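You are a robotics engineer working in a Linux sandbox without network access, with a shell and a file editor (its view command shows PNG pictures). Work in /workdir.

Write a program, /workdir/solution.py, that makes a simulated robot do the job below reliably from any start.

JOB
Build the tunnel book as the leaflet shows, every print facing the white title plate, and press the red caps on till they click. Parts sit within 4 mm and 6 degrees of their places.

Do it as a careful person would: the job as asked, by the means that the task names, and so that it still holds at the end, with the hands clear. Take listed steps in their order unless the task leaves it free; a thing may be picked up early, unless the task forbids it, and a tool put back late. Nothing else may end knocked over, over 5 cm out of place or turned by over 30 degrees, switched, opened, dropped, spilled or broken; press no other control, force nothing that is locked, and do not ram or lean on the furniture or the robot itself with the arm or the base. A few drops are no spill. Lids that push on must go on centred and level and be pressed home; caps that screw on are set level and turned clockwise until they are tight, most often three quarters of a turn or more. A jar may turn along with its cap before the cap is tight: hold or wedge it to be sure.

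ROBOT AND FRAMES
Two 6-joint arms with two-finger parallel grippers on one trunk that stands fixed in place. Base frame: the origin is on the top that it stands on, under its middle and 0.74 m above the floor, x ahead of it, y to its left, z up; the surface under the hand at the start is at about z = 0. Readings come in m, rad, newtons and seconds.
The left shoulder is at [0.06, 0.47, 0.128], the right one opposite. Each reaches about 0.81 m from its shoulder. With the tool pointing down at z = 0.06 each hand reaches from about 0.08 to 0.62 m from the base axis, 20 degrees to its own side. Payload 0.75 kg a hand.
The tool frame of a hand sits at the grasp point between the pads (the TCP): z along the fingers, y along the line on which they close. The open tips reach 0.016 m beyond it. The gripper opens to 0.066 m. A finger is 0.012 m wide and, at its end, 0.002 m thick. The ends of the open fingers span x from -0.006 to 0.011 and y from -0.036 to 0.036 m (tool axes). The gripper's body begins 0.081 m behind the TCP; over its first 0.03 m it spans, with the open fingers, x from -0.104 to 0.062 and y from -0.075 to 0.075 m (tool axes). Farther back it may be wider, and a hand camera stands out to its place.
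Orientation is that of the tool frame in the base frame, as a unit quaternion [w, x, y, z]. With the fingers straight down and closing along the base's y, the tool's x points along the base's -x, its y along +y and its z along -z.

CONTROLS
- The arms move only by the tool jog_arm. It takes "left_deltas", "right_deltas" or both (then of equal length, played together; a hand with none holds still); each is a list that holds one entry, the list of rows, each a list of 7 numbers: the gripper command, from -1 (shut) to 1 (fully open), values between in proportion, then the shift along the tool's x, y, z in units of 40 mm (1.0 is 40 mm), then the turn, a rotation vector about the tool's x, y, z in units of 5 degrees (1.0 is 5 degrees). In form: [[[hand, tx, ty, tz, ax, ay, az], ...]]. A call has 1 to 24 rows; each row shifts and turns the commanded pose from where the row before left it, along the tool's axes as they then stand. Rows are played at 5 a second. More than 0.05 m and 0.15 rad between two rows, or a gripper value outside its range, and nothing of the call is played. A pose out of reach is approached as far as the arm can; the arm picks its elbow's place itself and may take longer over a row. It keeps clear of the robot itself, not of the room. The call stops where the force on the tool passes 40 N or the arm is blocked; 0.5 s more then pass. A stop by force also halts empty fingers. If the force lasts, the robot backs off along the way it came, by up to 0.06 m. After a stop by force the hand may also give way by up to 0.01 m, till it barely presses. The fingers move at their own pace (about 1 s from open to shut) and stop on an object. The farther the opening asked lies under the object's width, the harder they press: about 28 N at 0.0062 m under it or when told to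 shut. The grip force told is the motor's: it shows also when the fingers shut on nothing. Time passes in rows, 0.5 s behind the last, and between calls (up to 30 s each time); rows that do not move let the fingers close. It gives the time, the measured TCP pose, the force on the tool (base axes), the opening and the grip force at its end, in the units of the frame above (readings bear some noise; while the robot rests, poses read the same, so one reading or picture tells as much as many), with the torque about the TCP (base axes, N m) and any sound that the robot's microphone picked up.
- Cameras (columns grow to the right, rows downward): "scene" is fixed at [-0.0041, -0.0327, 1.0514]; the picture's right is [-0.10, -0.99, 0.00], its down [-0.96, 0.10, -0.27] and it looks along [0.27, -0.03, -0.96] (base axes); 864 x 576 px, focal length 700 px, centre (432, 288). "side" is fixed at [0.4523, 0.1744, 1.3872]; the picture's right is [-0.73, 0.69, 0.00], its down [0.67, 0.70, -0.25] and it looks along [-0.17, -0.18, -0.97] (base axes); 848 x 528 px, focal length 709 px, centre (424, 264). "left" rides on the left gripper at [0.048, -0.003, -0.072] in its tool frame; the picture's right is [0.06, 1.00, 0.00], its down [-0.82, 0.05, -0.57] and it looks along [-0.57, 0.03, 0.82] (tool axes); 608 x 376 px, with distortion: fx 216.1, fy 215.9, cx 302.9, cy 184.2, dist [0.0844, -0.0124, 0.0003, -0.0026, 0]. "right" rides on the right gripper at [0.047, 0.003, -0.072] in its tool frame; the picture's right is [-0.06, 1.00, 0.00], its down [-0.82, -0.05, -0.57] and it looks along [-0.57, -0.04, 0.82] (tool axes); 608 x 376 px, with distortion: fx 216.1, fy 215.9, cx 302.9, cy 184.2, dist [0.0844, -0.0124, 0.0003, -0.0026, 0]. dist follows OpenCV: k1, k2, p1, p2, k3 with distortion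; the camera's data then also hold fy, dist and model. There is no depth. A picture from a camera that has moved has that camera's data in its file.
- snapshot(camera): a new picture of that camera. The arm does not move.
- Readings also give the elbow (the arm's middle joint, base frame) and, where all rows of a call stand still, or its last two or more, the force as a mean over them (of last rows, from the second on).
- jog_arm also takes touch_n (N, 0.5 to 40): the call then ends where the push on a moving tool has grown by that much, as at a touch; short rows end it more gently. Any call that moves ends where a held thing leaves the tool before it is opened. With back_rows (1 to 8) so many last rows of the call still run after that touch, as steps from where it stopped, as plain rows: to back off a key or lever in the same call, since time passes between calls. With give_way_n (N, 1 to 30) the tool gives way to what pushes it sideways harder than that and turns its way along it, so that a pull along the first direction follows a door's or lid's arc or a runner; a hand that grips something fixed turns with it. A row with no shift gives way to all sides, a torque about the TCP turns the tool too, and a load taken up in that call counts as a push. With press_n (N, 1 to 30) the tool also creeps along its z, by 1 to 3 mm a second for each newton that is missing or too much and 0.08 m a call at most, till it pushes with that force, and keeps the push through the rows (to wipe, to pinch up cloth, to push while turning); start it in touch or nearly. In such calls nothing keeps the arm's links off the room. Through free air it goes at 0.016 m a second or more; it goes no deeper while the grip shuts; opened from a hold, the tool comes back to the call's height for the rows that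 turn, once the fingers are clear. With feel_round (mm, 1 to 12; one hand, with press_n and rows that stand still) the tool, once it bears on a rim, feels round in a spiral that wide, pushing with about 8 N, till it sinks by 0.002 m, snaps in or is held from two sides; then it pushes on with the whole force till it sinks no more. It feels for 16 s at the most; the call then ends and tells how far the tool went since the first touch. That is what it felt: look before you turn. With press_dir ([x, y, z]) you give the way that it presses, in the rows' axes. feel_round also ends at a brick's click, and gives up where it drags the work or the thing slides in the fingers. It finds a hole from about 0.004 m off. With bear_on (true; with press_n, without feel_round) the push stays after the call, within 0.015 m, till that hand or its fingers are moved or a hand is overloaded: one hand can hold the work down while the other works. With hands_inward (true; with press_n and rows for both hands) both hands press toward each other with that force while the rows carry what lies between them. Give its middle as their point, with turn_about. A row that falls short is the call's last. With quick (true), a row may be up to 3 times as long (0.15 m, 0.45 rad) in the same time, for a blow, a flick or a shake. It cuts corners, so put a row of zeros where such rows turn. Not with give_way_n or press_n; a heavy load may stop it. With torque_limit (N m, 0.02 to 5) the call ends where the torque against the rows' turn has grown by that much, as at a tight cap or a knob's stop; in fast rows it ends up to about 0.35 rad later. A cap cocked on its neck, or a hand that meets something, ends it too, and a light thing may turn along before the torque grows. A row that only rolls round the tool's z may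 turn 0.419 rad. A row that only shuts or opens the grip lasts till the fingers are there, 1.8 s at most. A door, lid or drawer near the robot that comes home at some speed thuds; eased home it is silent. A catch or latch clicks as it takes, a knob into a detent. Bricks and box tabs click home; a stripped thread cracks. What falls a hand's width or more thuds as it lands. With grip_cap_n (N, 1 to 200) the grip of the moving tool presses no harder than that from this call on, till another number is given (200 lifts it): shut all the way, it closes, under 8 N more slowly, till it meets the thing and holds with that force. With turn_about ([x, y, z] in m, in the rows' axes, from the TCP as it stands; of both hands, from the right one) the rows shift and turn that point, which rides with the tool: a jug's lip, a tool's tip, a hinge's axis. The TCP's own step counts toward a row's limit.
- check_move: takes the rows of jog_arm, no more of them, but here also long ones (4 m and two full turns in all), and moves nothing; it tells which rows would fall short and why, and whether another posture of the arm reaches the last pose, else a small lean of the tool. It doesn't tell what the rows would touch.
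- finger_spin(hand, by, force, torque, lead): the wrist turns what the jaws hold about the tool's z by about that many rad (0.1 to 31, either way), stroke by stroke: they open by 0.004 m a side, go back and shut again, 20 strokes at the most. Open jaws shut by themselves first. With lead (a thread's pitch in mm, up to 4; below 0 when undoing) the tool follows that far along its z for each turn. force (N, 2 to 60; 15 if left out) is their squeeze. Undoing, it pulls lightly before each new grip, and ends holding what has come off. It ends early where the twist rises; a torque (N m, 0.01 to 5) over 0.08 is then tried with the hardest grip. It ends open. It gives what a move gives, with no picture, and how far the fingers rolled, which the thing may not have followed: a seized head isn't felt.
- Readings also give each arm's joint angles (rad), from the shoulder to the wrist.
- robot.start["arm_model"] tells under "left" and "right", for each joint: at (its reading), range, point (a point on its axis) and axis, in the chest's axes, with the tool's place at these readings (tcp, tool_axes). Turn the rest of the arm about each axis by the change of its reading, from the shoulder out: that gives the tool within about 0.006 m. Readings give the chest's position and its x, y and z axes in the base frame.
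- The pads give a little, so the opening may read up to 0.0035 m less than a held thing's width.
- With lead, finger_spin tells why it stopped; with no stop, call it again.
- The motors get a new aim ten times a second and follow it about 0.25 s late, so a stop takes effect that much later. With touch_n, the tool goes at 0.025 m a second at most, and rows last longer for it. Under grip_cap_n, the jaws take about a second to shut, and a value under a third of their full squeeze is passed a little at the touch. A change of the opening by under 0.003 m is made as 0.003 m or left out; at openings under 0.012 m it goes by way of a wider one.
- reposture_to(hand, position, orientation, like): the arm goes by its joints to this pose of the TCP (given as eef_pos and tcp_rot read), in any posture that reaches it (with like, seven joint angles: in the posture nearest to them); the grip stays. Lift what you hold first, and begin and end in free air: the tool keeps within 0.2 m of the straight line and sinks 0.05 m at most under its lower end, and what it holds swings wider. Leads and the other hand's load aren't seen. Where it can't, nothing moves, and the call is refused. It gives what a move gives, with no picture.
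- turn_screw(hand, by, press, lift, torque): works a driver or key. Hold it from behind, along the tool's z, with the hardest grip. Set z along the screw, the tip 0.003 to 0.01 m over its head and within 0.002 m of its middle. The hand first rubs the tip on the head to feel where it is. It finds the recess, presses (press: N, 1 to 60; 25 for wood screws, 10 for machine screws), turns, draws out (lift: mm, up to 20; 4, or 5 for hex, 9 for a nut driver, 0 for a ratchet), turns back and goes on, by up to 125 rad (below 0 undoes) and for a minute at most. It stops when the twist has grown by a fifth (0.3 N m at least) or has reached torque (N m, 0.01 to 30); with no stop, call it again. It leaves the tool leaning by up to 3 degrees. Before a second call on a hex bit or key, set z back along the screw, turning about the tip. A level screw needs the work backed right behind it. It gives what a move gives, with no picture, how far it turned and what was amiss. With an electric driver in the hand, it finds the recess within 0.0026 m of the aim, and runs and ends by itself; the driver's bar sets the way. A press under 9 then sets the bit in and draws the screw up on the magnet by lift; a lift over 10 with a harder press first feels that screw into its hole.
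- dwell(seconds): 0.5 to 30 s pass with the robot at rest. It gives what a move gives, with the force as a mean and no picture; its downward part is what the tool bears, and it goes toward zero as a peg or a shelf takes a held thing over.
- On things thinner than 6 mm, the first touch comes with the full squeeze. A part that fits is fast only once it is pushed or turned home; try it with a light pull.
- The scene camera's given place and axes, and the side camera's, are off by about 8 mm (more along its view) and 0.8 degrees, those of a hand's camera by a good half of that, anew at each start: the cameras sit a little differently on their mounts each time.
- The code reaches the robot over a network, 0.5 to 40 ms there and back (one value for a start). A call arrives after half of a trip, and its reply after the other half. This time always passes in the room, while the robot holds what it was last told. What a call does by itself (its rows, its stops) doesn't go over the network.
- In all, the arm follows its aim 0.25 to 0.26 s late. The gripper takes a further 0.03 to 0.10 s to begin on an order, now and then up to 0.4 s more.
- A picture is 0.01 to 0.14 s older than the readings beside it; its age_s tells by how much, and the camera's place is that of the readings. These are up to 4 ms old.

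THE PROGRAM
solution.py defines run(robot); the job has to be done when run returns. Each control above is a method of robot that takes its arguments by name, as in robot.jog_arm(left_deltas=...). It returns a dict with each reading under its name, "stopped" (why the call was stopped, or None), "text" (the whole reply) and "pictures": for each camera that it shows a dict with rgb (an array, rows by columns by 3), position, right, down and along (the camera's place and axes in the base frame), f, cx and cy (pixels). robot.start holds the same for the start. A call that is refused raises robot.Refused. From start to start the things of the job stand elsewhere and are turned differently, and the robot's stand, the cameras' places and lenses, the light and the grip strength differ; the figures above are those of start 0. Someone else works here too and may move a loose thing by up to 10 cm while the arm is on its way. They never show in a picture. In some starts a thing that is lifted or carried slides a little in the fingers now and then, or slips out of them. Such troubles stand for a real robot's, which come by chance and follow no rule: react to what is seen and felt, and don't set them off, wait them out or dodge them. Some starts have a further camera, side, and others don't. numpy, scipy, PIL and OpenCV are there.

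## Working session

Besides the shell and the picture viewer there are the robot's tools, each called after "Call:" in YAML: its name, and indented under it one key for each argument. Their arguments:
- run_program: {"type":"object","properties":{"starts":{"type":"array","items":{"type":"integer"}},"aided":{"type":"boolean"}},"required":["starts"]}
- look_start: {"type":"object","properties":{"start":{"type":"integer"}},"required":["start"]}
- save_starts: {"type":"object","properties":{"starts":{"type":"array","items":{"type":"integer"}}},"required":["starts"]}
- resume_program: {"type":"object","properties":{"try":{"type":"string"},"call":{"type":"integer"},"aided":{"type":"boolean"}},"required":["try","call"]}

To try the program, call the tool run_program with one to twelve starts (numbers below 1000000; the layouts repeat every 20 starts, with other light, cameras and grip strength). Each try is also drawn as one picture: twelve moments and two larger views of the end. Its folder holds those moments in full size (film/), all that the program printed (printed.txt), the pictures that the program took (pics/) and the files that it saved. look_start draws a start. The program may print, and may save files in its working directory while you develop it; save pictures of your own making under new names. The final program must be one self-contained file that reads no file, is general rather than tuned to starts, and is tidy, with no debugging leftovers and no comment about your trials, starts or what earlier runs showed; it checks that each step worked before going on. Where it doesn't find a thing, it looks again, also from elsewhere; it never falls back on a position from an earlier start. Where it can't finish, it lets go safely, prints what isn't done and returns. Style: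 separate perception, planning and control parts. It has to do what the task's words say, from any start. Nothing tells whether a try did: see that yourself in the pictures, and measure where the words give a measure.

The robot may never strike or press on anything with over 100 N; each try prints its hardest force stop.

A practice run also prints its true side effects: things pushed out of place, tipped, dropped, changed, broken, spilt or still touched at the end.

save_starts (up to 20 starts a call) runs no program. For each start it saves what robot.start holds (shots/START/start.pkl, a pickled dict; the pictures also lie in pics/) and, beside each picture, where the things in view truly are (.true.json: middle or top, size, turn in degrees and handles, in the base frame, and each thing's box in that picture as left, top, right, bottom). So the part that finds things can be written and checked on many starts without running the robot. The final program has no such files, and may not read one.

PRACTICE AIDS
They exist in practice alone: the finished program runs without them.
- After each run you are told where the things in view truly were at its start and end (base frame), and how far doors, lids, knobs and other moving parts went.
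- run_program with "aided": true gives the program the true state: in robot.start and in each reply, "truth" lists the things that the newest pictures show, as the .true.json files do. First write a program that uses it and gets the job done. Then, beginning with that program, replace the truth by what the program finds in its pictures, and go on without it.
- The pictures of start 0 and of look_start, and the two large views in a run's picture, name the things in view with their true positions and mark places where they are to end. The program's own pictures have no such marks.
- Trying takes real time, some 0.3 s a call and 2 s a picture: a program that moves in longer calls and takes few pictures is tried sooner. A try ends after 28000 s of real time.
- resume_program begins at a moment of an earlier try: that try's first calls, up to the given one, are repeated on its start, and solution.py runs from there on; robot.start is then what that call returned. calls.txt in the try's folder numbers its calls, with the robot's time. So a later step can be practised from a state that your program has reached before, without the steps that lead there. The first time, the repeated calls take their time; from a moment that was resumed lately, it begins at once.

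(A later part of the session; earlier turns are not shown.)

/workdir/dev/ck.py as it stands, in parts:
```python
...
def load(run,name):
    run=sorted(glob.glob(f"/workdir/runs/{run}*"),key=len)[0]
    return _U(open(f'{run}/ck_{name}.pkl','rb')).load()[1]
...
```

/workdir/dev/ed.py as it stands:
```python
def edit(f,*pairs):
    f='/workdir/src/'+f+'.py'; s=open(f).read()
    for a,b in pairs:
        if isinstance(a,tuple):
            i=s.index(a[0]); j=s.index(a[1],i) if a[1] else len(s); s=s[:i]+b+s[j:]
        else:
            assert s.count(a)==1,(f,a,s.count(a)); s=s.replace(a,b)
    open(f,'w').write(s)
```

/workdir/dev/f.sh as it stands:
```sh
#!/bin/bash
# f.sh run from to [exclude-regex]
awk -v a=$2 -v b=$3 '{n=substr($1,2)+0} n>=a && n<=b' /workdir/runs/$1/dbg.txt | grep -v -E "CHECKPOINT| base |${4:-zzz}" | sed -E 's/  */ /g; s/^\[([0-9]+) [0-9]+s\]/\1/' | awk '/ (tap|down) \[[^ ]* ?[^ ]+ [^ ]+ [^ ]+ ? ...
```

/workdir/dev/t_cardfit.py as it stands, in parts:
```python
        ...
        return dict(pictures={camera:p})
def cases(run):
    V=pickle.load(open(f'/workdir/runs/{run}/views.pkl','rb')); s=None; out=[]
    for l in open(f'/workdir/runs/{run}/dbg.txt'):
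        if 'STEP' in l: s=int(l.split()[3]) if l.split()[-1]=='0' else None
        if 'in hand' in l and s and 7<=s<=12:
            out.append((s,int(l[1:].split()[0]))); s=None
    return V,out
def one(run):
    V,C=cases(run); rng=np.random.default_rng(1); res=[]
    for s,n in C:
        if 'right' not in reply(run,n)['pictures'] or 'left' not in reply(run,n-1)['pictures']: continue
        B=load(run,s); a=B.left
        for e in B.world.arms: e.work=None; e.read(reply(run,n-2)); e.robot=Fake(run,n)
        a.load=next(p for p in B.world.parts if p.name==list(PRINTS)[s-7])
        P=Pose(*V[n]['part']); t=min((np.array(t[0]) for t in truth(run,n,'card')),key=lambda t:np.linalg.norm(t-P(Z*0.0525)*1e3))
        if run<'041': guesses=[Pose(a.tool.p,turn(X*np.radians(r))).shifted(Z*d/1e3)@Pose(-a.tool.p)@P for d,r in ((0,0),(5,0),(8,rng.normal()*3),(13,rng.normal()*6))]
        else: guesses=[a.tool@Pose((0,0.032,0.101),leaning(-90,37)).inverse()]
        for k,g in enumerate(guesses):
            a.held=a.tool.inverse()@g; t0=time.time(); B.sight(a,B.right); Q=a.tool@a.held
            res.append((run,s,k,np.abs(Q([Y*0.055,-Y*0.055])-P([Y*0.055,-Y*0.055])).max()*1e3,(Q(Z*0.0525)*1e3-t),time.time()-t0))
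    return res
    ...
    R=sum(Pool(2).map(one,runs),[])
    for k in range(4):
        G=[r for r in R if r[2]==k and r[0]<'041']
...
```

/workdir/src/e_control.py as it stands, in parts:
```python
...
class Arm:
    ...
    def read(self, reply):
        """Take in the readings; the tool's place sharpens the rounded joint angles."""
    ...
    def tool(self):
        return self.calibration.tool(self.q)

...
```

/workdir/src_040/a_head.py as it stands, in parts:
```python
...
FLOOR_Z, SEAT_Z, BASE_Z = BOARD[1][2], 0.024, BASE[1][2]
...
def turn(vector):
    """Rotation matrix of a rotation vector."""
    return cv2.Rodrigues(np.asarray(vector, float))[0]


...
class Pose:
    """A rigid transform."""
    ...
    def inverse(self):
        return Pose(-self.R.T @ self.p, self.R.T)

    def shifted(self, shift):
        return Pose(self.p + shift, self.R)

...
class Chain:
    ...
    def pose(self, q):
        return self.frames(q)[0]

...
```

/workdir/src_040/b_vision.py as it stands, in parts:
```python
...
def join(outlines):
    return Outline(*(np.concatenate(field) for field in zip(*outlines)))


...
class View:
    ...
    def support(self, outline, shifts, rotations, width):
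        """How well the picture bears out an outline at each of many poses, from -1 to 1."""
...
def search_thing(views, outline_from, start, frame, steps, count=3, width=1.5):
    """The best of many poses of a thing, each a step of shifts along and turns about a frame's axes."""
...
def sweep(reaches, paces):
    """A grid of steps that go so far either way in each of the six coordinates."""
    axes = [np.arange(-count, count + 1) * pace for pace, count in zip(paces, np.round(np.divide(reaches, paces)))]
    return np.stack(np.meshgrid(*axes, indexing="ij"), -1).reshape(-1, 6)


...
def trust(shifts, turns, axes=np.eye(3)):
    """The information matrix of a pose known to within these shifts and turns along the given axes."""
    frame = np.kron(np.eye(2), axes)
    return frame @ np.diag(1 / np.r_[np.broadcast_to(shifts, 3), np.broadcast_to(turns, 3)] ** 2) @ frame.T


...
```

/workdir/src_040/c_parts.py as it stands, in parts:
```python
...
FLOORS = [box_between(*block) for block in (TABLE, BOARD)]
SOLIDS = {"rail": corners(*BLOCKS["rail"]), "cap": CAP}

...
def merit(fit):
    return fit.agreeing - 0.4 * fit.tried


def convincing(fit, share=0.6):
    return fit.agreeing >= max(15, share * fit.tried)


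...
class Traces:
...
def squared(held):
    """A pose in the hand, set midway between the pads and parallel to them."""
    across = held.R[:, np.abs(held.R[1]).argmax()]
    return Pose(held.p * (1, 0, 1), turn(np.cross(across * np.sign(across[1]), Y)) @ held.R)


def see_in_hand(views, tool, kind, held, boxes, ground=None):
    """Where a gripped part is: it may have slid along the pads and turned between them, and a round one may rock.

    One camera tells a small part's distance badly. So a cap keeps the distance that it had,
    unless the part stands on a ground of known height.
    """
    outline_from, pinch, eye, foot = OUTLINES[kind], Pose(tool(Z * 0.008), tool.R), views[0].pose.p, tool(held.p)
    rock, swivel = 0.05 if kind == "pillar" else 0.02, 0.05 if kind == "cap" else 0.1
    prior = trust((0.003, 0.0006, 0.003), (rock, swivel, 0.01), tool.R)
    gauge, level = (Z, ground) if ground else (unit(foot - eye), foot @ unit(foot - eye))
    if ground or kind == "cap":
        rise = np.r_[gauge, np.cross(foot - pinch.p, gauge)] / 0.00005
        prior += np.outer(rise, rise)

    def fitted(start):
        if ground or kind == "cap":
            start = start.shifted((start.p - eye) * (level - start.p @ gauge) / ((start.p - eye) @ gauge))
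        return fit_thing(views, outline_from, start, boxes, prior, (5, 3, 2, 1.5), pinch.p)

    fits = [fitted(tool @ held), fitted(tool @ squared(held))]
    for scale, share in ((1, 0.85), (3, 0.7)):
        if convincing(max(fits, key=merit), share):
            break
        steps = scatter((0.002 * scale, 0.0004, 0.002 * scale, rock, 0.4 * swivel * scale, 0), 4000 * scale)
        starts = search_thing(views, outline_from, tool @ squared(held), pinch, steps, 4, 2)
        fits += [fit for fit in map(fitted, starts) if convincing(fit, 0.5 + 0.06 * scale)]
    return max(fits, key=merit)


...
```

View /workdir/v/a.png

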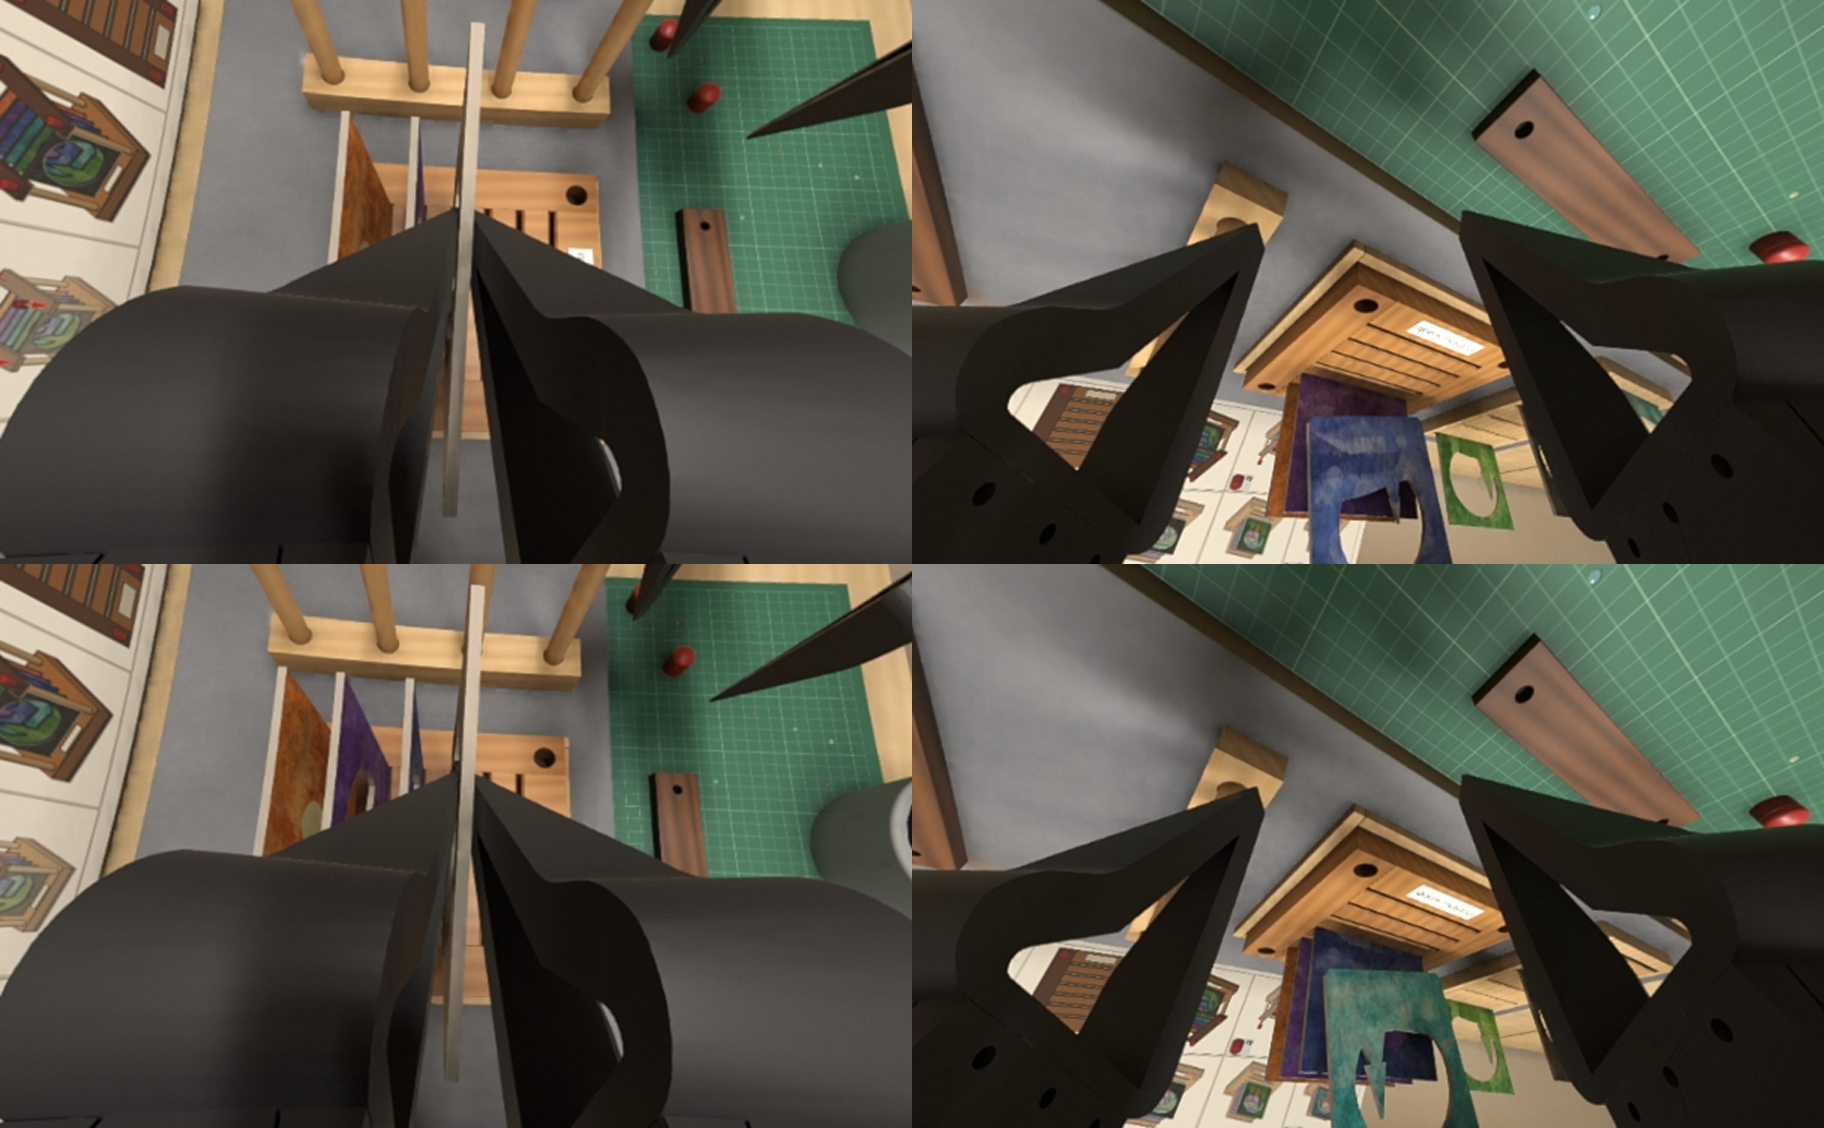

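```bash
cd /workdir && python3 - <<'E'
exec(open('/workdir/dev/ed.py').read())
edit('c_parts',("""    fits = [fitted(tool @ held), fitted(tool @ squared(held))]
""","""    fits = [fitted(tool @ held), fitted(tool @ squared(held))]
    if kind == "card":
        steps = sweep((0, 0.004, 0.016, 0.18, 0, 0), (1, 0.002, 0.001, 0.012, 1, 1))
        fits += map(fitted, search_thing(views, outline_from, max(fits, key=merit).pose, Pose(pinch.p), steps, 4, 2))
        return max(fits, key=lambda fit: backing(views, outline_from, fit.pose))
"""),
("""def convincing(fit, share=0.6):""","""def backing(views, outline_from, pose):
    \"\"\"How strong the edges are on which a thing's outline lies; this tells a card's edge from the lines of its print.\"\"\"
    return sum(view.support(outline_from(pose.inverse()(view.pose.p)), pose.p[None], pose.R[None], 1.5)[0] for view in views)


def convincing(fit, share=0.6):"""))
E
time OMP_NUM_THREADS=1 python3 dev/t_cardfit.py 040 041 2>&1 | tail
```

```text
0 72 >1 8 >2 5 >4 1 t 0.5 [('42', 2, 3), ('43', 2, 2), ('45', 3, 5), ('47', 2, 2), ('49', 2, 3)]
1 72 >1 16 >2 9 >4 1 t 0.5 [('42', 2, 3), ('44', 3, 5), ('45', 3, 4), ('47', 2, 3), ('49', 0, 2), ('49', 2, 3), ('50', 3, 3), ('50', 4, 3), ('53', 2, 4)]
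2 72 >1 11 >2 7 >4 2 t 0.5 [('42', 2, 3), ('43', 2, 2), ('44', 3, 5), ('45', 3, 5), ('47', 2, 3), ('49', 2, 3), ('50', 3, 3)]
3 72 >1 14 >2 7 >4 2 t 0.5 [('42', 2, 2), ('43', 5, 2), ('45', 1, 3), ('45', 3, 5), ('47', 2, 3), ('49', 2, 3), ('54', 3, 11)]
[('43', 4, [1.0, -1.0, -18.0])]
real	1m21.505s
user	2m15.529s
sys	0m21.972s
```

```bash
cd /workdir && python3 - <<'E'
s=open('dev/t_cardfit.py').read()
s=s.replace("(Q(Z*0.0525)*1e3-t),time.time()-t0))","(Q(Z*0.0525)*1e3-t),time.time()-t0,P(Z*0.0525)*1e3-t,((Q([Y*0.055,-Y*0.055])-P([Y*0.055,-Y*0.055]))*1e3).ravel(),n,Q.p,Q.R))")
s+="""    pickle.dump(R,open('/tmp/R.pkl','wb'))
    for r in R:
        if r[0]<'041' and r[3]>2 and r[2] in (0,3): print(r[0][-2:],r[1]-7,r[2],'new',r[4].round(1),'old',r[6].round(1),r[7].round(1))
"""
open('dev/t_cardfit.py','w').write(s)
E
time OMP_NUM_THREADS=1 python3 dev/t_cardfit.py 040 041 2>&1 | tail -12
```

```text
42 2 0 new [0.2 0.2 0.9] old [ 0.  -0.5  0.7] [ 0.6  2.8  1.8  0.1  2.2 -1.9]
42 2 3 new [0.2 0.1 0.9] old [ 0.  -0.5  0.7] [ 0.4  2.4  1.5 -0.1  1.8 -1.6]
43 2 0 new [-0.1  0.6  0.1] old [ 0.1 -0.4 -0.5] [-0.3  2.4  1.7 -0.5  2.  -0.9]
43 5 3 new [0.1 0.7 0.4] old [0.5 0.2 0.4] [-0.9  2.1  1.2 -1.   1.6 -1.6]
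45 1 3 new [ 1.9  0.9 -0.2] old [-0.3 -0.5  0.7] [ 1.2  1.5 -0.8  2.6  1.5 -1. ]
45 3 0 new [-0.6 -0.  -0.1] old [-2.5  0.6  0.7] [ 3.6  0.6  0.1  5.2  0.2 -2.1]
45 3 3 new [-0.7  0.  -0.1] old [-2.5  0.6  0.7] [ 3.6  0.5  0.1  5.2  0.1 -2. ]
47 2 0 new [-0.3  0.8  0.5] old [0.8 0.7 0.6] [-2.2  1.1  0.6 -2.3  0.9 -1.1]
47 2 3 new [0.9 1.2 0.7] old [0.8 0.7 0.6] [ 0.3  2.6  1.7  0.1  2.  -2. ]
49 2 0 new [-0.7  0.3  0.9] old [-0.7 -0.3  0.7] [ 0.   2.9  1.9 -0.1  2.2 -2.3]
49 2 3 new [-1.   0.2  0.9] old [-0.7 -0.3  0.7] [-0.6  2.8  1.8 -0.7  2.1 -2.2]
54 3 3 new [-0.2  3.9  5.2] old [-0.3  0.1  0.8] [-0.8 -2.8 -0.  -0.  -0.4 11.2]
real	1m27.067s
user	2m24.666s
sys	0m23.496s
```

```bash
cd /workdir && python3 - <<'E'
s=open('dev/t_cardfit.py').read()
s=s.replace("def cases(run):","""CAND=[]
_fit=fit_thing
def fit_thing(views,o,start,*a):
    f=_fit(views,o,start,*a)
    if len(views)==2: CAND.append((f.pose([Y*0.055,-Y*0.055])*1e3,f.agreeing,f.tried,[backing([v],o,f.pose) for v in views],f.pose(Z*0.0525)*1e3))
    return f
def cases(run):""")
s=s.replace("t0=time.time(); B.sight","t0=time.time(); CAND.clear(); B.sight").replace("n,Q.p,Q.R))","n,Q.p,Q.R,list(CAND),P([Y*0.055,-Y*0.055])*1e3,t))")
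open('dev/t_cardfit.py','w').write(s)
E
OMP_NUM_THREADS=1 python3 dev/t_cardfit.py 040 041 >/dev/null 2>&1; python3 - <<'E'
import pickle,numpy as np
np.set_printoptions(precision=2,suppress=True,linewidth=200)
R=pickle.load(open('/tmp/R.pkl','rb'))
for lam in (0,30,60,100,150,300,1e4):
  for w0 in (0,1):
    bad=[]
    for r in R:
        c=max(r[11],key=lambda c:c[1]-0.4*c[2]+lam*(w0*c[3][0]+c[3][1]))
        e=np.abs(c[0]-r[12]).max() if r[0]<'041' and (r[0][-2:],r[1])!=('45',10) else np.abs(c[4]-r[13]).max()-1
        if e>2: bad.append((r[0][2]+r[0][-2:],r[1]-7,r[2],round(e)))
    print(lam,w0,len(bad),bad[:12])
for r in R:
    if (r[0],r[1]-7,r[2]) in (('041_start43',4,0),('040_start49',2,0),('040_start44',3,1)):
        print(r[0],r[13])
        for c in r[11]: print('   ',(c[0]-r[12]).ravel(),c[1],c[2],np.array(c[3]),c[4])
E
```

```text
0 0 13 [('042', 2, 2, 3), ('043', 2, 1, 3), ('044', 3, 1, 5), ('044', 3, 2, 5), ('045', 1, 3, 3), ('049', 0, 1, 2), ('049', 3, 0, 2), ('049', 3, 3, 2), ('050', 3, 1, 4), ('050', 4, 1, 3), ('054', 3, 3, 11), ('056', 5, 1, 3)]
0 1 13 [('042', 2, 2, 3), ('043', 2, 1, 3), ('044', 3, 1, 5), ('044', 3, 2, 5), ('045', 1, 3, 3), ('049', 0, 1, 2), ('049', 3, 0, 2), ('049', 3, 3, 2), ('050', 3, 1, 4), ('050', 4, 1, 3), ('054', 3, 3, 11), ('056', 5, 1, 3)]
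30 0 12 [('042', 2, 2, 3), ('044', 3, 1, 5), ('044', 3, 2, 5), ('045', 1, 3, 3), ('049', 0, 1, 2), ('049', 3, 0, 2), ('049', 3, 3, 2), ('050', 3, 1, 4), ('050', 4, 1, 3), ('054', 3, 3, 11), ('056', 5, 1, 3), ('056', 5, 2, 3)]
30 1 12 [('042', 2, 2, 3), ('044', 3, 1, 5), ('044', 3, 2, 5), ('045', 1, 3, 3), ('049', 0, 1, 2), ('049', 3, 0, 2), ('049', 3, 3, 2), ('050', 3, 1, 4), ('050', 4, 1, 3), ('054', 3, 3, 11), ('056', 5, 1, 3), ('056', 5, 2, 3)]
60 0 12 [('042', 2, 2, 3), ('044', 3, 1, 5), ('044', 3, 2, 5), ('045', 1, 3, 3), ('049', 0, 1, 2), ('049', 3, 0, 2), ('049', 3, 3, 2), ('050', 3, 1, 4), ('050', 4, 1, 3), ('054', 3, 3, 11), ('056', 5, 1, 3), ('056', 5, 2, 3)]
60 1 13 [('042', 2, 2, 3), ('044', 3, 1, 5), ('044', 3, 2, 5), ('045', 1, 3, 3), ('049', 0, 1, 2), ('049', 2, 3, 3), ('049', 3, 0, 2), ('049', 3, 3, 2), ('050', 3, 1, 3), ('050', 4, 1, 3), ('054', 3, 3, 11), ('056', 5, 1, 3)]
100 0 12 [('042', 2, 2, 3), ('044', 3, 1, 5), ('044', 3, 2, 5), ('045', 1, 3, 3), ('049', 0, 1, 2), ('049', 3, 0, 2), ('049', 3, 3, 2), ('050', 3, 1, 4), ('050', 4, 1, 3), ('054', 3, 3, 11), ('056', 5, 1, 3), ('056', 5, 2, 3)]
100 1 13 [('042', 2, 2, 3), ('044', 3, 1, 5), ('044', 3, 2, 5), ('045', 1, 3, 3), ('049', 0, 1, 2), ('049', 2, 3, 3), ('049', 3, 0, 2), ('049', 3, 3, 2), ('050', 3, 1, 3), ('050', 4, 1, 3), ('054', 3, 3, 11), ('056', 5, 1, 3)]
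150 0 12 [('042', 2, 2, 3), ('044', 3, 1, 5), ('044', 3, 2, 5), ('045', 1, 3, 3), ('049', 0, 1, 2), ('049', 3, 0, 2), ('049', 3, 3, 2), ('050', 3, 1, 4), ('050', 4, 1, 3), ('054', 3, 3, 11), ('056', 5, 1, 3), ('056', 5, 2, 3)]
150 1 13 [('042', 2, 2, 3), ('044', 3, 1, 5), ('044', 3, 2, 5), ('045', 1, 3, 3), ('049', 0, 1, 2), ('049', 2, 3, 3), ('049', 3, 0, 2), ('049', 3, 3, 2), ('050', 3, 1, 3), ('050', 4, 1, 3), ('054', 3, 3, 11), ('056', 5, 1, 3)]
300 0 15 [('042', 2, 2, 3), ('044', 3, 1, 5), ('044', 3, 2, 5), ('045', 1, 3, 3), ('049', 0, 1, 2), ('049', 2, 3, 3), ('049', 3, 0, 2), ('049', 3, 3, 2), ('050', 3, 1, 3), ('050', 4, 1, 3), ('053', 5, 0, 18), ('053', 5, 1, 15)]
300 1 14 [('042', 2, 2, 3), ('044', 3, 1, 5), ('044', 3, 2, 5), ('045', 1, 3, 3), ('049', 0, 1, 2), ('049', 2, 2, 3), ('049', 2, 3, 3), ('049', 3, 0, 2), ('049', 3, 3, 2), ('050', 3, 1, 3), ('050', 4, 1, 3), ('054', 3, 3, 11)]
10000.0 0 22 [('042', 2, 0, 3), ('042', 2, 1, 3), ('042', 2, 2, 3), ('042', 2, 3, 2), ('043', 5, 3, 2), ('044', 3, 1, 5), ('044', 3, 2, 5), ('045', 1, 3, 3), ('049', 0, 1, 2), ('049', 2, 1, 3), ('049', 2, 2, 3), ('049', 2, 3, 3)]
10000.0 1 25 [('042', 2, 0, 3), ('042', 2, 1, 3), ('042', 2, 2, 3), ('042', 2, 3, 2), ('043', 2, 0, 2), ('043', 2, 2, 2), ('043', 5, 3, 2), ('044', 3, 1, 5), ('044', 3, 2, 5), ('045', 1, 3, 3), ('047', 2, 0, 2), ('047', 2, 1, 3)]
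040_start44 [ -6   8 123]
    [ 0.82 -1.89  3.98  2.07 -1.45  6.44] 53 81 [0.24 0.27] [ -7.33   7.24 129.05]
    [ 3.02 -0.29  3.83  4.82 -0.08  5.15] 55 79 [0.27 0.27] [ -6.18   8.2  128.45]
    [ 3.53 -0.74 -0.55  5.2  -0.61  0.33] 61 78 [0.31 0.34] [ -6.14   7.5  123.89]
    [ 3.54 -0.74 -0.54  5.2  -0.6   0.34] 61 78 [0.31 0.34] [ -6.14   7.51 123.9 ]
    [ 3.53 -0.74 -0.54  5.2  -0.6   0.35] 61 78 [0.31 0.34] [ -6.14   7.51 123.9 ]
    [ 3.54 -0.73 -0.55  5.2  -0.6   0.31] 61 78 [0.31 0.34] [ -6.14   7.5  123.88]
040_start49 [ 15   5 125]
    [-0.02 -0.26 -0.15 -0.   -0.19  0.23] 74 86 [0.37 0.37] [ 14.28   4.64 125.75]
    [ 0.01 -0.24 -0.13  0.02 -0.17  0.21] 74 86 [0.37 0.36] [ 14.29   4.65 125.75]
    [ 0.01  0.05  0.04 -0.    0.04 -0.04] 77 86 [0.37 0.38] [ 14.29   4.7  125.75]
    [-0.03 -0.27 -0.16 -0.01 -0.19  0.23] 74 86 [0.37 0.36] [ 14.27   4.64 125.74]
    [ 0.11  0.12 -0.08  0.04 -0.14 -1.44] 77 87 [0.36 0.38] [ 14.3    4.03 125.11]
    [ 0.05  2.9   1.88 -0.13  2.18 -2.26] 67 87 [0.38 0.38] [ 14.26   5.25 125.9 ]
041_start43 [-31   7 122]
    [-0.49 -0.43  0.17 -0.49 -0.36  0.63] 79 87 [0.38 0.39] [-30.65   6.7  122.73]
    [-0.49 -0.43  0.17 -0.49 -0.36  0.63] 79 87 [0.38 0.39] [-30.65   6.7  122.73]
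    [ -1.15  -2.73 -15.41  -1.01  -2.73 -15.34] 54 99 [0.38 0.37] [-30.91   4.18 106.98]
    [ -1.06  -2.54 -15.1   -0.92  -2.56 -15.19] 54 99 [0.39 0.37] [-30.87   4.28 107.22]
    [ -3.5   -5.6  -17.51  -4.02  -5.15 -14.65] 68 99 [0.39 0.37] [-32.19   2.84 106.03]
    [  1.58   4.97 -12.52   1.19   3.93 -24.5 ] 66 104 [0.41 0.37] [-30.07   5.62 104.34]
```

```bash
cd /workdir && python3 - <<'E'
import sys; sys.argv=['x','039','040']
__name__='m'
exec(open('dev/t_cardstat.py').read())
import itertools
for run,G in itertools.groupby([r for r in R if r['att']==0 and r['hand']],key=lambda r:r['run']):
    G=list(G); print(run[-2:],'x',' '.join(f"{r['hand'][0][0]:4.1f}" for r in G),'| yaw',' '.join(f"{r['hand'][0][5]:3.0f}" for r in G),'| peck',' '.join(f"{r['peck'][0]:4.1f}" if 'seen' in r else '   -' for r in G),'| lev',' '.join(f"{r['level'][0]:4.1f}/{r['level'][3]:4.1f}" if 'seen' in r else '        -' for r in G))
E
```

```text
20 x -0.8 -2.3 -1.3 -0.6 -0.7 -0.6 | yaw   4 -10  -8   2   1  -1 | peck  0.4 -0.1 -0.7 -0.4 -0.4  0.9 | lev  0.5/ 0.2  0.3/ 0.6 -0.9/-0.5  0.1/ 0.5  0.2/ 0.3  1.1/ 1.2
21 x -0.0 -1.7 -1.2 -1.4 -0.7 -0.3 | yaw  -0 -14 -13 -10  -5 -10 | peck  0.4 -0.1 -1.2 -1.4 -2.7 -0.9 | lev  0.7/ 0.6 -1.1/-0.7 -1.1/-1.1 -1.9/-1.6 -3.6/-3.3 -1.1/-1.1
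24 x  0.4 -0.8 -0.9 -0.2 -0.1  0.2 | yaw -10 -18 -14  -7  -0  -0 | peck  2.0  0.8 -0.1  0.1 -1.8    - | lev  0.9/ 0.9  0.6/ 0.4  0.2/ 0.8  0.2/ 0.0 -2.1/-1.8         -
26 x -0.8 -1.3 -1.2 -0.3  1.3  1.0 | yaw   2 -10 -10   1  -0   2 | peck  0.9  0.8  0.6 -0.6 -0.4  0.1 | lev -0.8/-0.2  0.8/ 1.3  0.5/ 1.1 -1.0/-1.1  0.4/ 0.8  0.0/ 0.1
28 x -0.3 -1.2 -1.3 -0.7 -0.8 -0.8 | yaw   2 -11  -9   1   2  -4 | peck  0.1  0.1  0.4 -2.0 -2.9 -0.1 | lev  0.2/-0.0  0.4/ 0.5  0.2/-0.3 -0.9/-0.2 -2.5/-2.4  0.6/ 0.7
30 x -0.6 -3.8 -1.4 -0.6 -0.2  0.8 | yaw   5 -15  -6   2   7   8 | peck  1.2 -0.3  0.8 -0.2    -  0.0 | lev  0.4/ 0.8 -0.6/-0.5  1.4/ 1.6 -0.7/-0.3         -  1.8/ 1.8
32 x -0.6 -1.5 -1.4 -0.2 -0.7  0.9 | yaw  -1 -12 -13   2  -5  -1 | peck -0.6  0.5 -1.0  0.1 -0.3 -0.8 | lev -1.1/-0.9  0.1/ 0.2 -1.5/-1.3 -0.8/-0.9 -0.6/-0.1 -2.0/-1.2
34 x  1.0  1.4  1.5 -0.5 -0.7  1.3 | yaw  -1 -11 -12 -12  -6 -11 | peck  0.6  1.7  2.1 -0.2 -1.2  1.0 | lev -0.1/-0.0  2.8/ 3.1  3.5/ 4.0  0.2/ 1.1 -0.0/-0.2  1.6/ 1.8
35 x -0.4 -0.9 -0.8 -0.9 -0.8  0.6 | yaw   4  -3  -6  -7   2   2 | peck  1.1 -0.8  1.2    - -0.8  0.3 | lev  0.5/ 0.8  0.9/ 1.8  0.7/ 1.1         - -1.3/-0.7  0.9/ 1.3
36 x  0.4 -0.8 -0.8 -0.2 -0.2 -0.1 | yaw  -6 -14 -15  -2  -6  -4 | peck  1.2  0.5 -0.2 -1.6 -0.5 -0.8 | lev  1.6/ 1.5  0.4/ 0.5 -0.3/-0.0 -0.7/-0.4  0.8/ 1.4  1.3/ 1.9
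38 x -2.3 -2.4 -2.1  0.1 -2.1  0.6 | yaw  -5  -5 -13  -2  -6   1 | peck -1.4 -1.2  0.2  1.2 -0.9  1.8 | lev -2.4/-2.4 -1.8/-1.5 -0.6/-0.6  0.6/ 1.1 -1.6/-1.4  1.6/ 1.4
39 x -2.5 -2.2 -2.1 -0.1  0.9  1.0 | yaw   3  -7  -6   3   5   6 | peck -1.5 -0.3  0.7  0.5  1.2 -1.0 | lev -1.9/-1.8 -1.0/-0.7  0.1/ 0.6  1.0/ 1.3  2.3/ 2.4 -0.8/-0.5
42 x -0.5 -1.5 -1.3 -0.3 -0.6 -0.6 | yaw  -1  -9  -8  -5   2   2 | peck -0.1  0.4 -1.6  0.3  0.4 -0.8 | lev -0.3/ 0.4  0.1/ 0.2 -1.1/-1.1  0.2/ 0.6  0.5/ 0.9  0.0/ 0.1
43 x -0.9 -1.7 -1.5 -0.5  0.6  0.6 | yaw  -0 -11 -11  -7  -3  -1 | peck  0.3 -0.1 -0.6  1.2    - -2.1 | lev  0.6/ 0.6 -0.5/-0.1  0.1/ 0.2  1.8/ 2.0         - -3.2/-3.0
44 x  0.7 -0.3 -0.3 -4.0  1.4  0.7 | yaw  -8 -20 -20 -30  -6  -5 | peck -0.5 -1.1    -    - -0.3    - | lev -0.9/-0.8  0.0/ 0.2         -         -  0.2/ 0.5         -
45 x  0.3 -0.9 -0.8 -4.1  1.3 -0.3 | yaw  -5 -13 -12 -29  -0   5 | peck -0.0 -0.4    - -4.2 -0.4 -3.3 | lev  1.1/ 1.2  0.2/ 0.1         - -3.6/-3.4 -0.7/-0.7 -3.6/-3.3
47 x -0.4 -2.4 -0.5  0.1 -0.2  0.2 | yaw  -3 -16 -12  -6  -5  -2 | peck  0.4 -1.4  0.4 -0.2 -1.6 -0.2 | lev  0.9/ 1.2 -1.1/-1.1 -0.1/-0.1  1.2/ 1.2  0.6/ 0.2 -0.4/-0.1
49 x  0.3 -1.6 -1.8 -2.2  1.7  1.5 | yaw  -4 -18 -16  -7  -4  -1 | peck  0.2 -0.2 -1.3 -2.6 -0.1  0.3 | lev  0.6/ 0.6 -0.7/-0.3 -2.3/-1.6 -2.9/-2.8  0.3/ 0.7  1.0/ 1.6
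50 x -2.6 -2.5 -2.2  0.5 -0.0  0.2 | yaw  -4 -13 -14   5   3   1 | peck -1.0 -1.0  0.1  0.2 -0.6 -0.1 | lev -2.0/-2.0 -1.3/-1.2 -0.8/-0.8 -0.3/-0.4 -1.6/-1.5  1.3/ 2.2
51 x  0.5 -0.6 -0.5 -0.1  0.7  0.1 | yaw  -6 -16 -17  -7  -6 -12 | peck  0.6  0.7  0.5 -1.8 -0.1 -0.7 | lev  0.3/ 0.4  1.3/ 1.5 -0.0/-0.2 -1.9/-1.5  1.0/ 1.1  0.4/-0.1
53 x  0.2 -1.0 -0.9 -0.1  0.5 -0.6 | yaw  -4 -18 -18 -12  -6 -12 | peck  1.2  0.1 -0.4  0.4    -  0.1 | lev  1.0/ 1.2  0.2/ 0.4 -0.3/-0.0  0.7/ 1.0         - -0.0/-0.0
54 x -0.6 -1.3 -1.4 -0.9 -0.7 -1.1 | yaw   6  -6  -5   8   7   0 | peck  0.6 -0.1  0.7  0.4    -    - | lev  0.5/ 0.6 -0.1/ 0.9  0.5/ 0.6 -0.0/ 0.0         -         -
56 x -1.6 -1.3 -1.2 -1.8 -1.1 -1.6 | yaw  -4 -13 -12  -2 -16  -4 | peck  0.1 -0.2  0.1 -1.7 -0.9    - | lev -0.4/-0.4  0.5/ 0.2  1.0/ 1.4 -0.9/-0.5 -0.9/-0.9         -
57 x -0.5 -0.6 -0.8 -1.1 -0.3  0.2 | yaw  -0 -11 -11  -2  -2  -2 | peck  0.2 -1.3 -0.0 -0.9 -1.2 -0.7 | lev -0.1/-0.2 -0.9/-0.9  1.0/ 0.7 -1.2/-1.1 -1.0/-1.5 -1.8/-2.0
```

```bash
cd /workdir && python3 - <<'E'
import sys; sys.argv=['x','037','038','039','040']
__name__='m'
exec(open('dev/t_cardstat.py').read())
G=[r for r in R if r['att']==0 and 'seen' in r and not r['bad']]
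x=np.array([r['hand'][0][0] for r in G]); yaw=np.array([r['hand'][0][5] for r in G]); s=np.array([r['slot'] for r in G])
c0=x-0.055*yaw; c1=x+0.055*yaw
for key in ('peck','deeper','level'):
    a=np.array([r[key][0] for r in G]); b=np.array([r[key][3] for r in G])
    print(key,'with vision',a.mean().round(2),a.std().round(2),b.mean().round(2),b.std().round(2),' without',(a-c0).mean().round(2),(a-c0).std().round(2),(b-c1).mean().round(2),(b-c1).std().round(2),'half',(a-c0/2).std().round(2))
a=np.array([r['peck'][0] for r in G])
print([((a-c0)[s==k].mean().round(1),(a-c0)[s==k].std().round(1)) for k in range(6)])
print([((a)[s==k].mean().round(1),(a)[s==k].std().round(1)) for k in range(6)])
runs=np.array([r['run'] for r in G]); print(np.array([(a-c0)[runs==k].mean() for k in np.unique(runs)]))
print(np.array([yaw[(runs==k)&np.isin(s,(0,4,5))].mean() for k in np.unique(runs)]))
x2=np.array([r['hand'][1][0] for r in G]); y2=np.array([r['hand'][1][5] for r in G])
print('second sight total x',[((x+x2)[s==k].mean().round(1),(x+x2)[s==k].std().round(1)) for k in range(6)],'yaw',[((yaw+y2)[s==k].mean().round(1),(yaw+y2)[s==k].std().round(1)) for k in range(6)])
E
```

```text
peck with vision -0.05 0.99 -0.08 1.25  without 0.19 1.07 0.71 1.51 half 0.93
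deeper with vision -0.44 1.23 -0.48 1.22  without -0.2 1.23 0.32 1.37 half 1.14
level with vision -0.03 1.15 0.1 1.17  without 0.21 1.11 0.9 1.33 half 1.03
[(np.float64(0.7), np.float64(0.8)), (np.float64(0.5), np.float64(0.8)), (np.float64(0.5), np.float64(0.9)), (np.float64(0.0), np.float64(1.0)), (np.float64(-0.4), np.float64(1.2)), (np.float64(-0.4), np.float64(1.3))]
[(np.float64(0.3), np.float64(0.8)), (np.float64(-0.1), np.float64(0.8)), (np.float64(0.1), np.float64(0.9)), (np.float64(-0.2), np.float64(1.3)), (np.float64(-0.4), np.float64(0.9)), (np.float64(-0.2), np.float64(1.1))]
[ 0.1  1.7 -0.  -0.   0.2  0.6  0.3 -0.1  1.1 -0.1  1.6  0.1  1.4 -0.7  0.5  0.4 -0.2  0.1  0.3 -0.4  0.2  0.8 -0.4  0.9 -0.6 -0.   0.3 -0.1  1.4 -0.  -0.5  0.6 -0.3  1.   0.8  0.4  0.2 -1.9 -1.4
 -0.3 -0.7  0.6 -0.7  0.1  1.5  0.4 -0.4]
[ -0.9   5.9  -3.1   0.2  -0.6   0.6   2.4  -0.3   2.7   1.2   6.4  -3.1   4.   -1.3  -0.3   1.7  -2.   -3.3   0.2  -3.3  -2.6   1.7  -3.6   1.3  -5.1  -5.2   1.4  -0.2   6.2  -2.3  -5.7   2.4  -5.9
  -3.4   4.5   0.8  -0.4  -7.2  -0.2  -3.3  -2.8  -0.7  -8.1  -8.    5.7 -10.1  -1.3]
second sight total x [(np.float64(-0.8), np.float64(1.0)), (np.float64(-1.7), np.float64(1.3)), (np.float64(-1.6), np.float64(1.3)), (np.float64(-0.9), np.float64(1.3)), (np.float64(-0.2), np.float64(1.1)), (np.float64(-0.2), np.float64(1.2))] yaw [(np.float64(-0.5), np.float64(4.4)), (np.float64(-13.7), np.float64(4.7)), (np.float64(-13.7), np.float64(6.8)), (np.float64(-4.7), np.float64(6.3)), (np.float64(0.1), np.float64(4.9)), (np.float64(0.4), np.float64(5.9))]
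```

```bash
cd /workdir && python3 - <<'E'
exec(open('/workdir/dev/ed.py').read())
edit('c_parts',(("""    if kind == "card":
        steps = sweep""","    for scale, share in"),"""    if kind == "card" and foot[2] > BASE_Z:
        steps = sweep((0, 0.004, 0.009, 0.18, 0, 0), (1, 0.002, 0.001, 0.012, 1, 1)) - (0, 0, 0.007, 0, 0, 0)
        fits += map(fitted, search_thing(views, outline_from, tool @ squared(held), Pose(pinch.p), steps, 4, 2))
        return max(fits, key=lambda fit: merit(fit) + 60 * backing(views, outline_from, fit.pose))
"""),
("""    rock, swivel = 0.05 if kind == "pillar" else 0.02, 0.05 if kind == "cap" else 0.1
    prior = trust((0.003, 0.0006, 0.003), (rock, swivel, 0.01), tool.R)
""","""    aside, rock, swivel, twist = PLAY_IN_HAND[kind]
    prior = trust((0.003, aside, 0.003), (rock, swivel, twist), tool.R)
"""),
("""SOLIDS = {""","""PLAY_IN_HAND = {"card": (0.0003, 0.002, 0.1, 0.002), "pillar": (0.0006, 0.05, 0.1, 0.01),
                "rail": (0.0006, 0.02, 0.1, 0.01), "cap": (0.0006, 0.02, 0.05, 0.01)}
SOLIDS = {"""))
s=open('dev/t_cardfit.py').read()
s=s.replace("guesses=[Pose(a.tool.p,turn(X*np.radians(r))).shifted(Z*d/1e3)@Pose(-a.tool.p)@P for","P0=a.tool@squared(a.tool.inverse()@P); guesses=[Pose(a.tool.p,turn(X*np.radians(r))).shifted(Z*d/1e3)@Pose(-a.tool.p)@P0 for")
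s=s[:s.index("    for k in range(4):")]+"""    R0={(r[0],r[1]):r for r in R if r[2]==0}
    for k in range(4):
        G=[r for r in R if r[2]==k]
        E=np.array([r[4] for r in G]); d=[np.abs(r[7]-R0[r[0],r[1]][7]).max() for r in G]
        print(k,len(G),E.mean(0).round(2),E.std(0).round(2),'t',np.mean([r[5] for r in G]).round(1),[(r[0][-2:],r[1]-7,r[4].round().tolist()) for r in G if np.abs(r[4]).max()>2.2][:8],'vs k0 >1,>2',sum(x>1 for x in d),sum(x>2 for x in d))
    for s in range(7,13):
        G=[r for r in R if r[2]==0 and r[1]==s and r[0]<'041']; print(s-7,'new',np.mean([r[4] for r in G],0).round(1),np.std([r[4] for r in G],0).round(2),'old',np.mean([r[6] for r in G],0).round(1),np.std([r[6] for r in G],0).round(2),np.mean([r[7] for r in G],0).round(1))
"""
open('dev/t_cardfit.py','w').write(s)
E
time OMP_NUM_THREADS=1 python3 dev/t_cardfit.py 040 041 2>&1 | tail -12
```

```text
0 97 [-0.09 -0.07  0.29] [0.47 0.62 0.46] t 0.4 [] vs k0 >1,>2 0 0
1 72 [-0.13 -0.11  0.41] [0.48 0.52 0.45] t 0.4 [] vs k0 >1,>2 3 1
2 72 [-0.14 -0.1   0.36] [0.48 0.5  0.4 ] t 0.4 [] vs k0 >1,>2 2 1
3 72 [-0.14 -0.1   0.37] [0.47 0.48 0.41] t 0.4 [] vs k0 >1,>2 8 1
0 new [-0.2  0.5  0.6] [0.24 0.21 0.37] old [-0.3  0.5  0.6] [0.41 0.31 0.35] [ 0.1 -0.  -0.   0.3 -0.   0. ]
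1 new [0.1 0.2 0.3] [0.59 0.35 0.37] old [-0.2  0.1  0.4] [0.4  0.33 0.39] [ 0.3  0.6  0.2  1.3  0.5 -0.6]
2 new [ 0.1 -0.2  0.2] [0.55 0.42 0.31] old [-0.1 -0.1  0.3] [0.5  0.4  0.42] [ 0.1  0.4  0.2  1.1  0.2 -0.5]
3 new [-0.3 -0.2  0.4] [0.29 0.45 0.37] old [-0.7 -0.2  0.4] [0.79 0.45 0.4 ] [ 0.7  0.1  0.1  1.2  0.  -0.1]
4 new [-0.3 -0.5  0.2] [0.59 0.43 0.32] old [-0.  -0.3  0.3] [0.29 0.35 0.28] [-0.7 -0.6 -0.4 -0.4 -0.5  0.5]
5 new [-0.2 -0.4  0.5] [0.31 0.34 0.28] old [-0.1 -0.4  0.5] [0.38 0.34 0.26] [-0.3 -0.3 -0.1 -0.2 -0.2  0.4]
real	1m0.160s
user	1m46.978s
sys	0m10.188s
```

```bash
cd /workdir && for r in runs/040_*; do n=$(grep -c "TROUBLE a card" $r/dbg.txt); [ $n -gt 1 ] && echo $r $n; done; grep -n "STEP 12\|STEP 13" runs/040_start56/dbg.txt | head; a=$(grep -m1 "STEP 12" runs/040_start56/dbg.txt | sed -E 's/^\[([0-9]+).*/\1/'); b=$(grep -m1 "STEP 13" runs/040_start56/dbg.txt | sed -E 's/^\[([0-9]+).*/\1/'); dev/f.sh 040_start56 $a $b "settled| go "
```

```text
runs/040_start44 3
runs/040_start54 5
runs/040_start56 5
227:[259 402s] STEP 12 the black card 0
242:[277 426s] STEP 12 the black card 1
252:[285 435s] STEP 12 the black card 2
262:[293 443s] STEP 12 the black card 3
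272:[301 451s] STEP 12 the black card 4
282:[310 460s] STEP 12 the black card 5
299:[328 477s] STEP 13 pillar 1 0
259 confirm green 45 49 [ -0.4 -0.2 0.6 -10.5 -33. 11. ] False
259 STEP 12 the black card 0
266 gripped 2.20
271 in hand 74 88 [ -1.6 -2.7 1. -47.7 13.1 -3.5] at [-54.4 -5. 72.1]
[-51.3 48.6 39.4] [-52.6 49. 39.3] 
275 peck [ 2.4 -6.6 -2.7 2.6 -4.3 13. ]
276 deeper [ 3.3 -10.5 -4.5 3.1 -7.9 12.8]
277 TROUBLE a card didn't find its slot
277 STEP 12 the black card 1
280 in hand 72 89 [-0.1 4.7 -2.1 73. -0.7 -1.5] at [-51.5 -0.5 68.6]
[-54. 52.3 39.1] 
283 peck [ 0.8 -3.4 -2.9 0.9 -1.1 12.7]
284 deeper [ 0.9 -7.5 -4.9 0.4 -5. 12. ]
285 TROUBLE a card didn't find its slot
285 STEP 12 the black card 2
288 in hand 73 87 [-0.1 4.6 0.7 31.7 1.4 1.2] at [-52.2 1.5 71. ]
[-54. 51.3 39.2] 
291 peck [ 1. -4.3 -2.8 1. -2. 12.9]
292 deeper [ 0.7 -8.1 -4.7 0.6 -5.6 12.2]
293 TROUBLE a card didn't find its slot
293 STEP 12 the black card 3
296 in hand 71 87 [ 0.5 3.8 0.2 28.9 -4.9 0.7] at [-51.3 -0.3 71.6]
[-53.5 51.6 39. ] 
299 peck [ 1.5 -4. -3. 1.7 -1.7 12.3]
300 deeper [ 2.4 -7.2 -4.5 2.3 -4.8 11.9]
301 TROUBLE a card didn't find its slot
301 STEP 12 the black card 4
304 in hand 70 87 [-0.1 3.1 -0.1 31.1 1. -0.2] at [-52.5 -0.6 71.6]
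[-54.4 52.1 38.8] 
308 peck [ 0.6 -3.5 -3.2 0.4 -1.1 12.5]
309 deeper [ 0.3 -6.2 -4.6 0.2 -3.7 12.4]
310 TROUBLE a card didn't find its slot
310 STEP 12 the black card 5
313 in hand 74 88 [ 2.1 5.5 0.2 64.3 -20.3 -8. ] at [-51.7 3.1 70. ]
[-55.6 53.4 37.3] 
317 peck [-0.6 -2.2 -4.7 -1.1 -0.1 9.7]
318 deeper [-0.5 -3.6 -8.4 -0.6 -1.4 6.3]
319 dragged [-1.2 0.4 -8.1 -1.6 2.6 6.4]
320 level [ 0.3 1.1 -12.3 0.4 2.3 -12.5]
322 in hand 76 87 [ -2.3 -4.7 -1.4 -33.3 21.1 5.8] at [-57. -2.9 28.2]
322 seen [ -2.3 -3.6 -15.6 -1.6 -2.3 -12.1]
325 down [ 1.4 -1.4 -14.8 1.2 -0.2 -14.3]
328 confirm black 46 49 [-0.3 0.4 -0.4 2.2 2.5 -2.2] False
328 STEP 13 pillar 1 0
328 allot pillar [-100]
328 shift right pillar [ -20. -150. 18.] [-185. -192.3 0.5] [0. 0. 1.] 0.93
```

```bash
cd /workdir && grep -l "LOST" runs/03[3-9]*/dbg.txt runs/04*/dbg.txt | while read f; do echo "== $f"; grep -B9 -m1 "LOST" $f | grep -E "in hand|gripped|LOST|TROUBLE|STEP| go " | cut -c1-150; done
```

```text
== runs/037_start10/dbg.txt
[423 588s]   go right [   7.2 -338.2   77.2] 22
[431 601s]   gripped 30.70
[436 612s] TROUBLE the right arm stopped: stopped in row 9 (right hand): the held thing left the tool; the commanded pose is now the measured one
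[436 612s] STEP 17 rail 1 1
[436 612s] LOST rail 0.00
== runs/037_start15/dbg.txt
[419 591s]   go left [-183.9  113.6   58.2] 19
[424 599s]   gripped 30.90
[428 603s] TROUBLE the left arm stopped: stopped in row 1 (left hand): the held thing left the tool; the commanded pose is now the measured one
[428 603s] STEP 17 rail 1 4
[428 603s] LOST rail 0.00
== runs/040_start45/dbg.txt
[514 758s]   gripped 30.80
[519 767s]   in hand 60 64 [ 1.2  0.2 -0.8  3.8  4.1 -6. ] at [ 90.3  46.3 179.6]
[521 770s]   in hand 60 64 [ 0.  -0.1  0.   3.5  1.6  3.8] at [ 85.9  42.  192. ]
[523 773s] TROUBLE the left arm stopped: stopped in row 8 (left hand): the held thing left the tool; the commanded pose is now the measured one
[523 773s] STEP 17 rail 1 1
[523 773s] LOST rail 0.00
```

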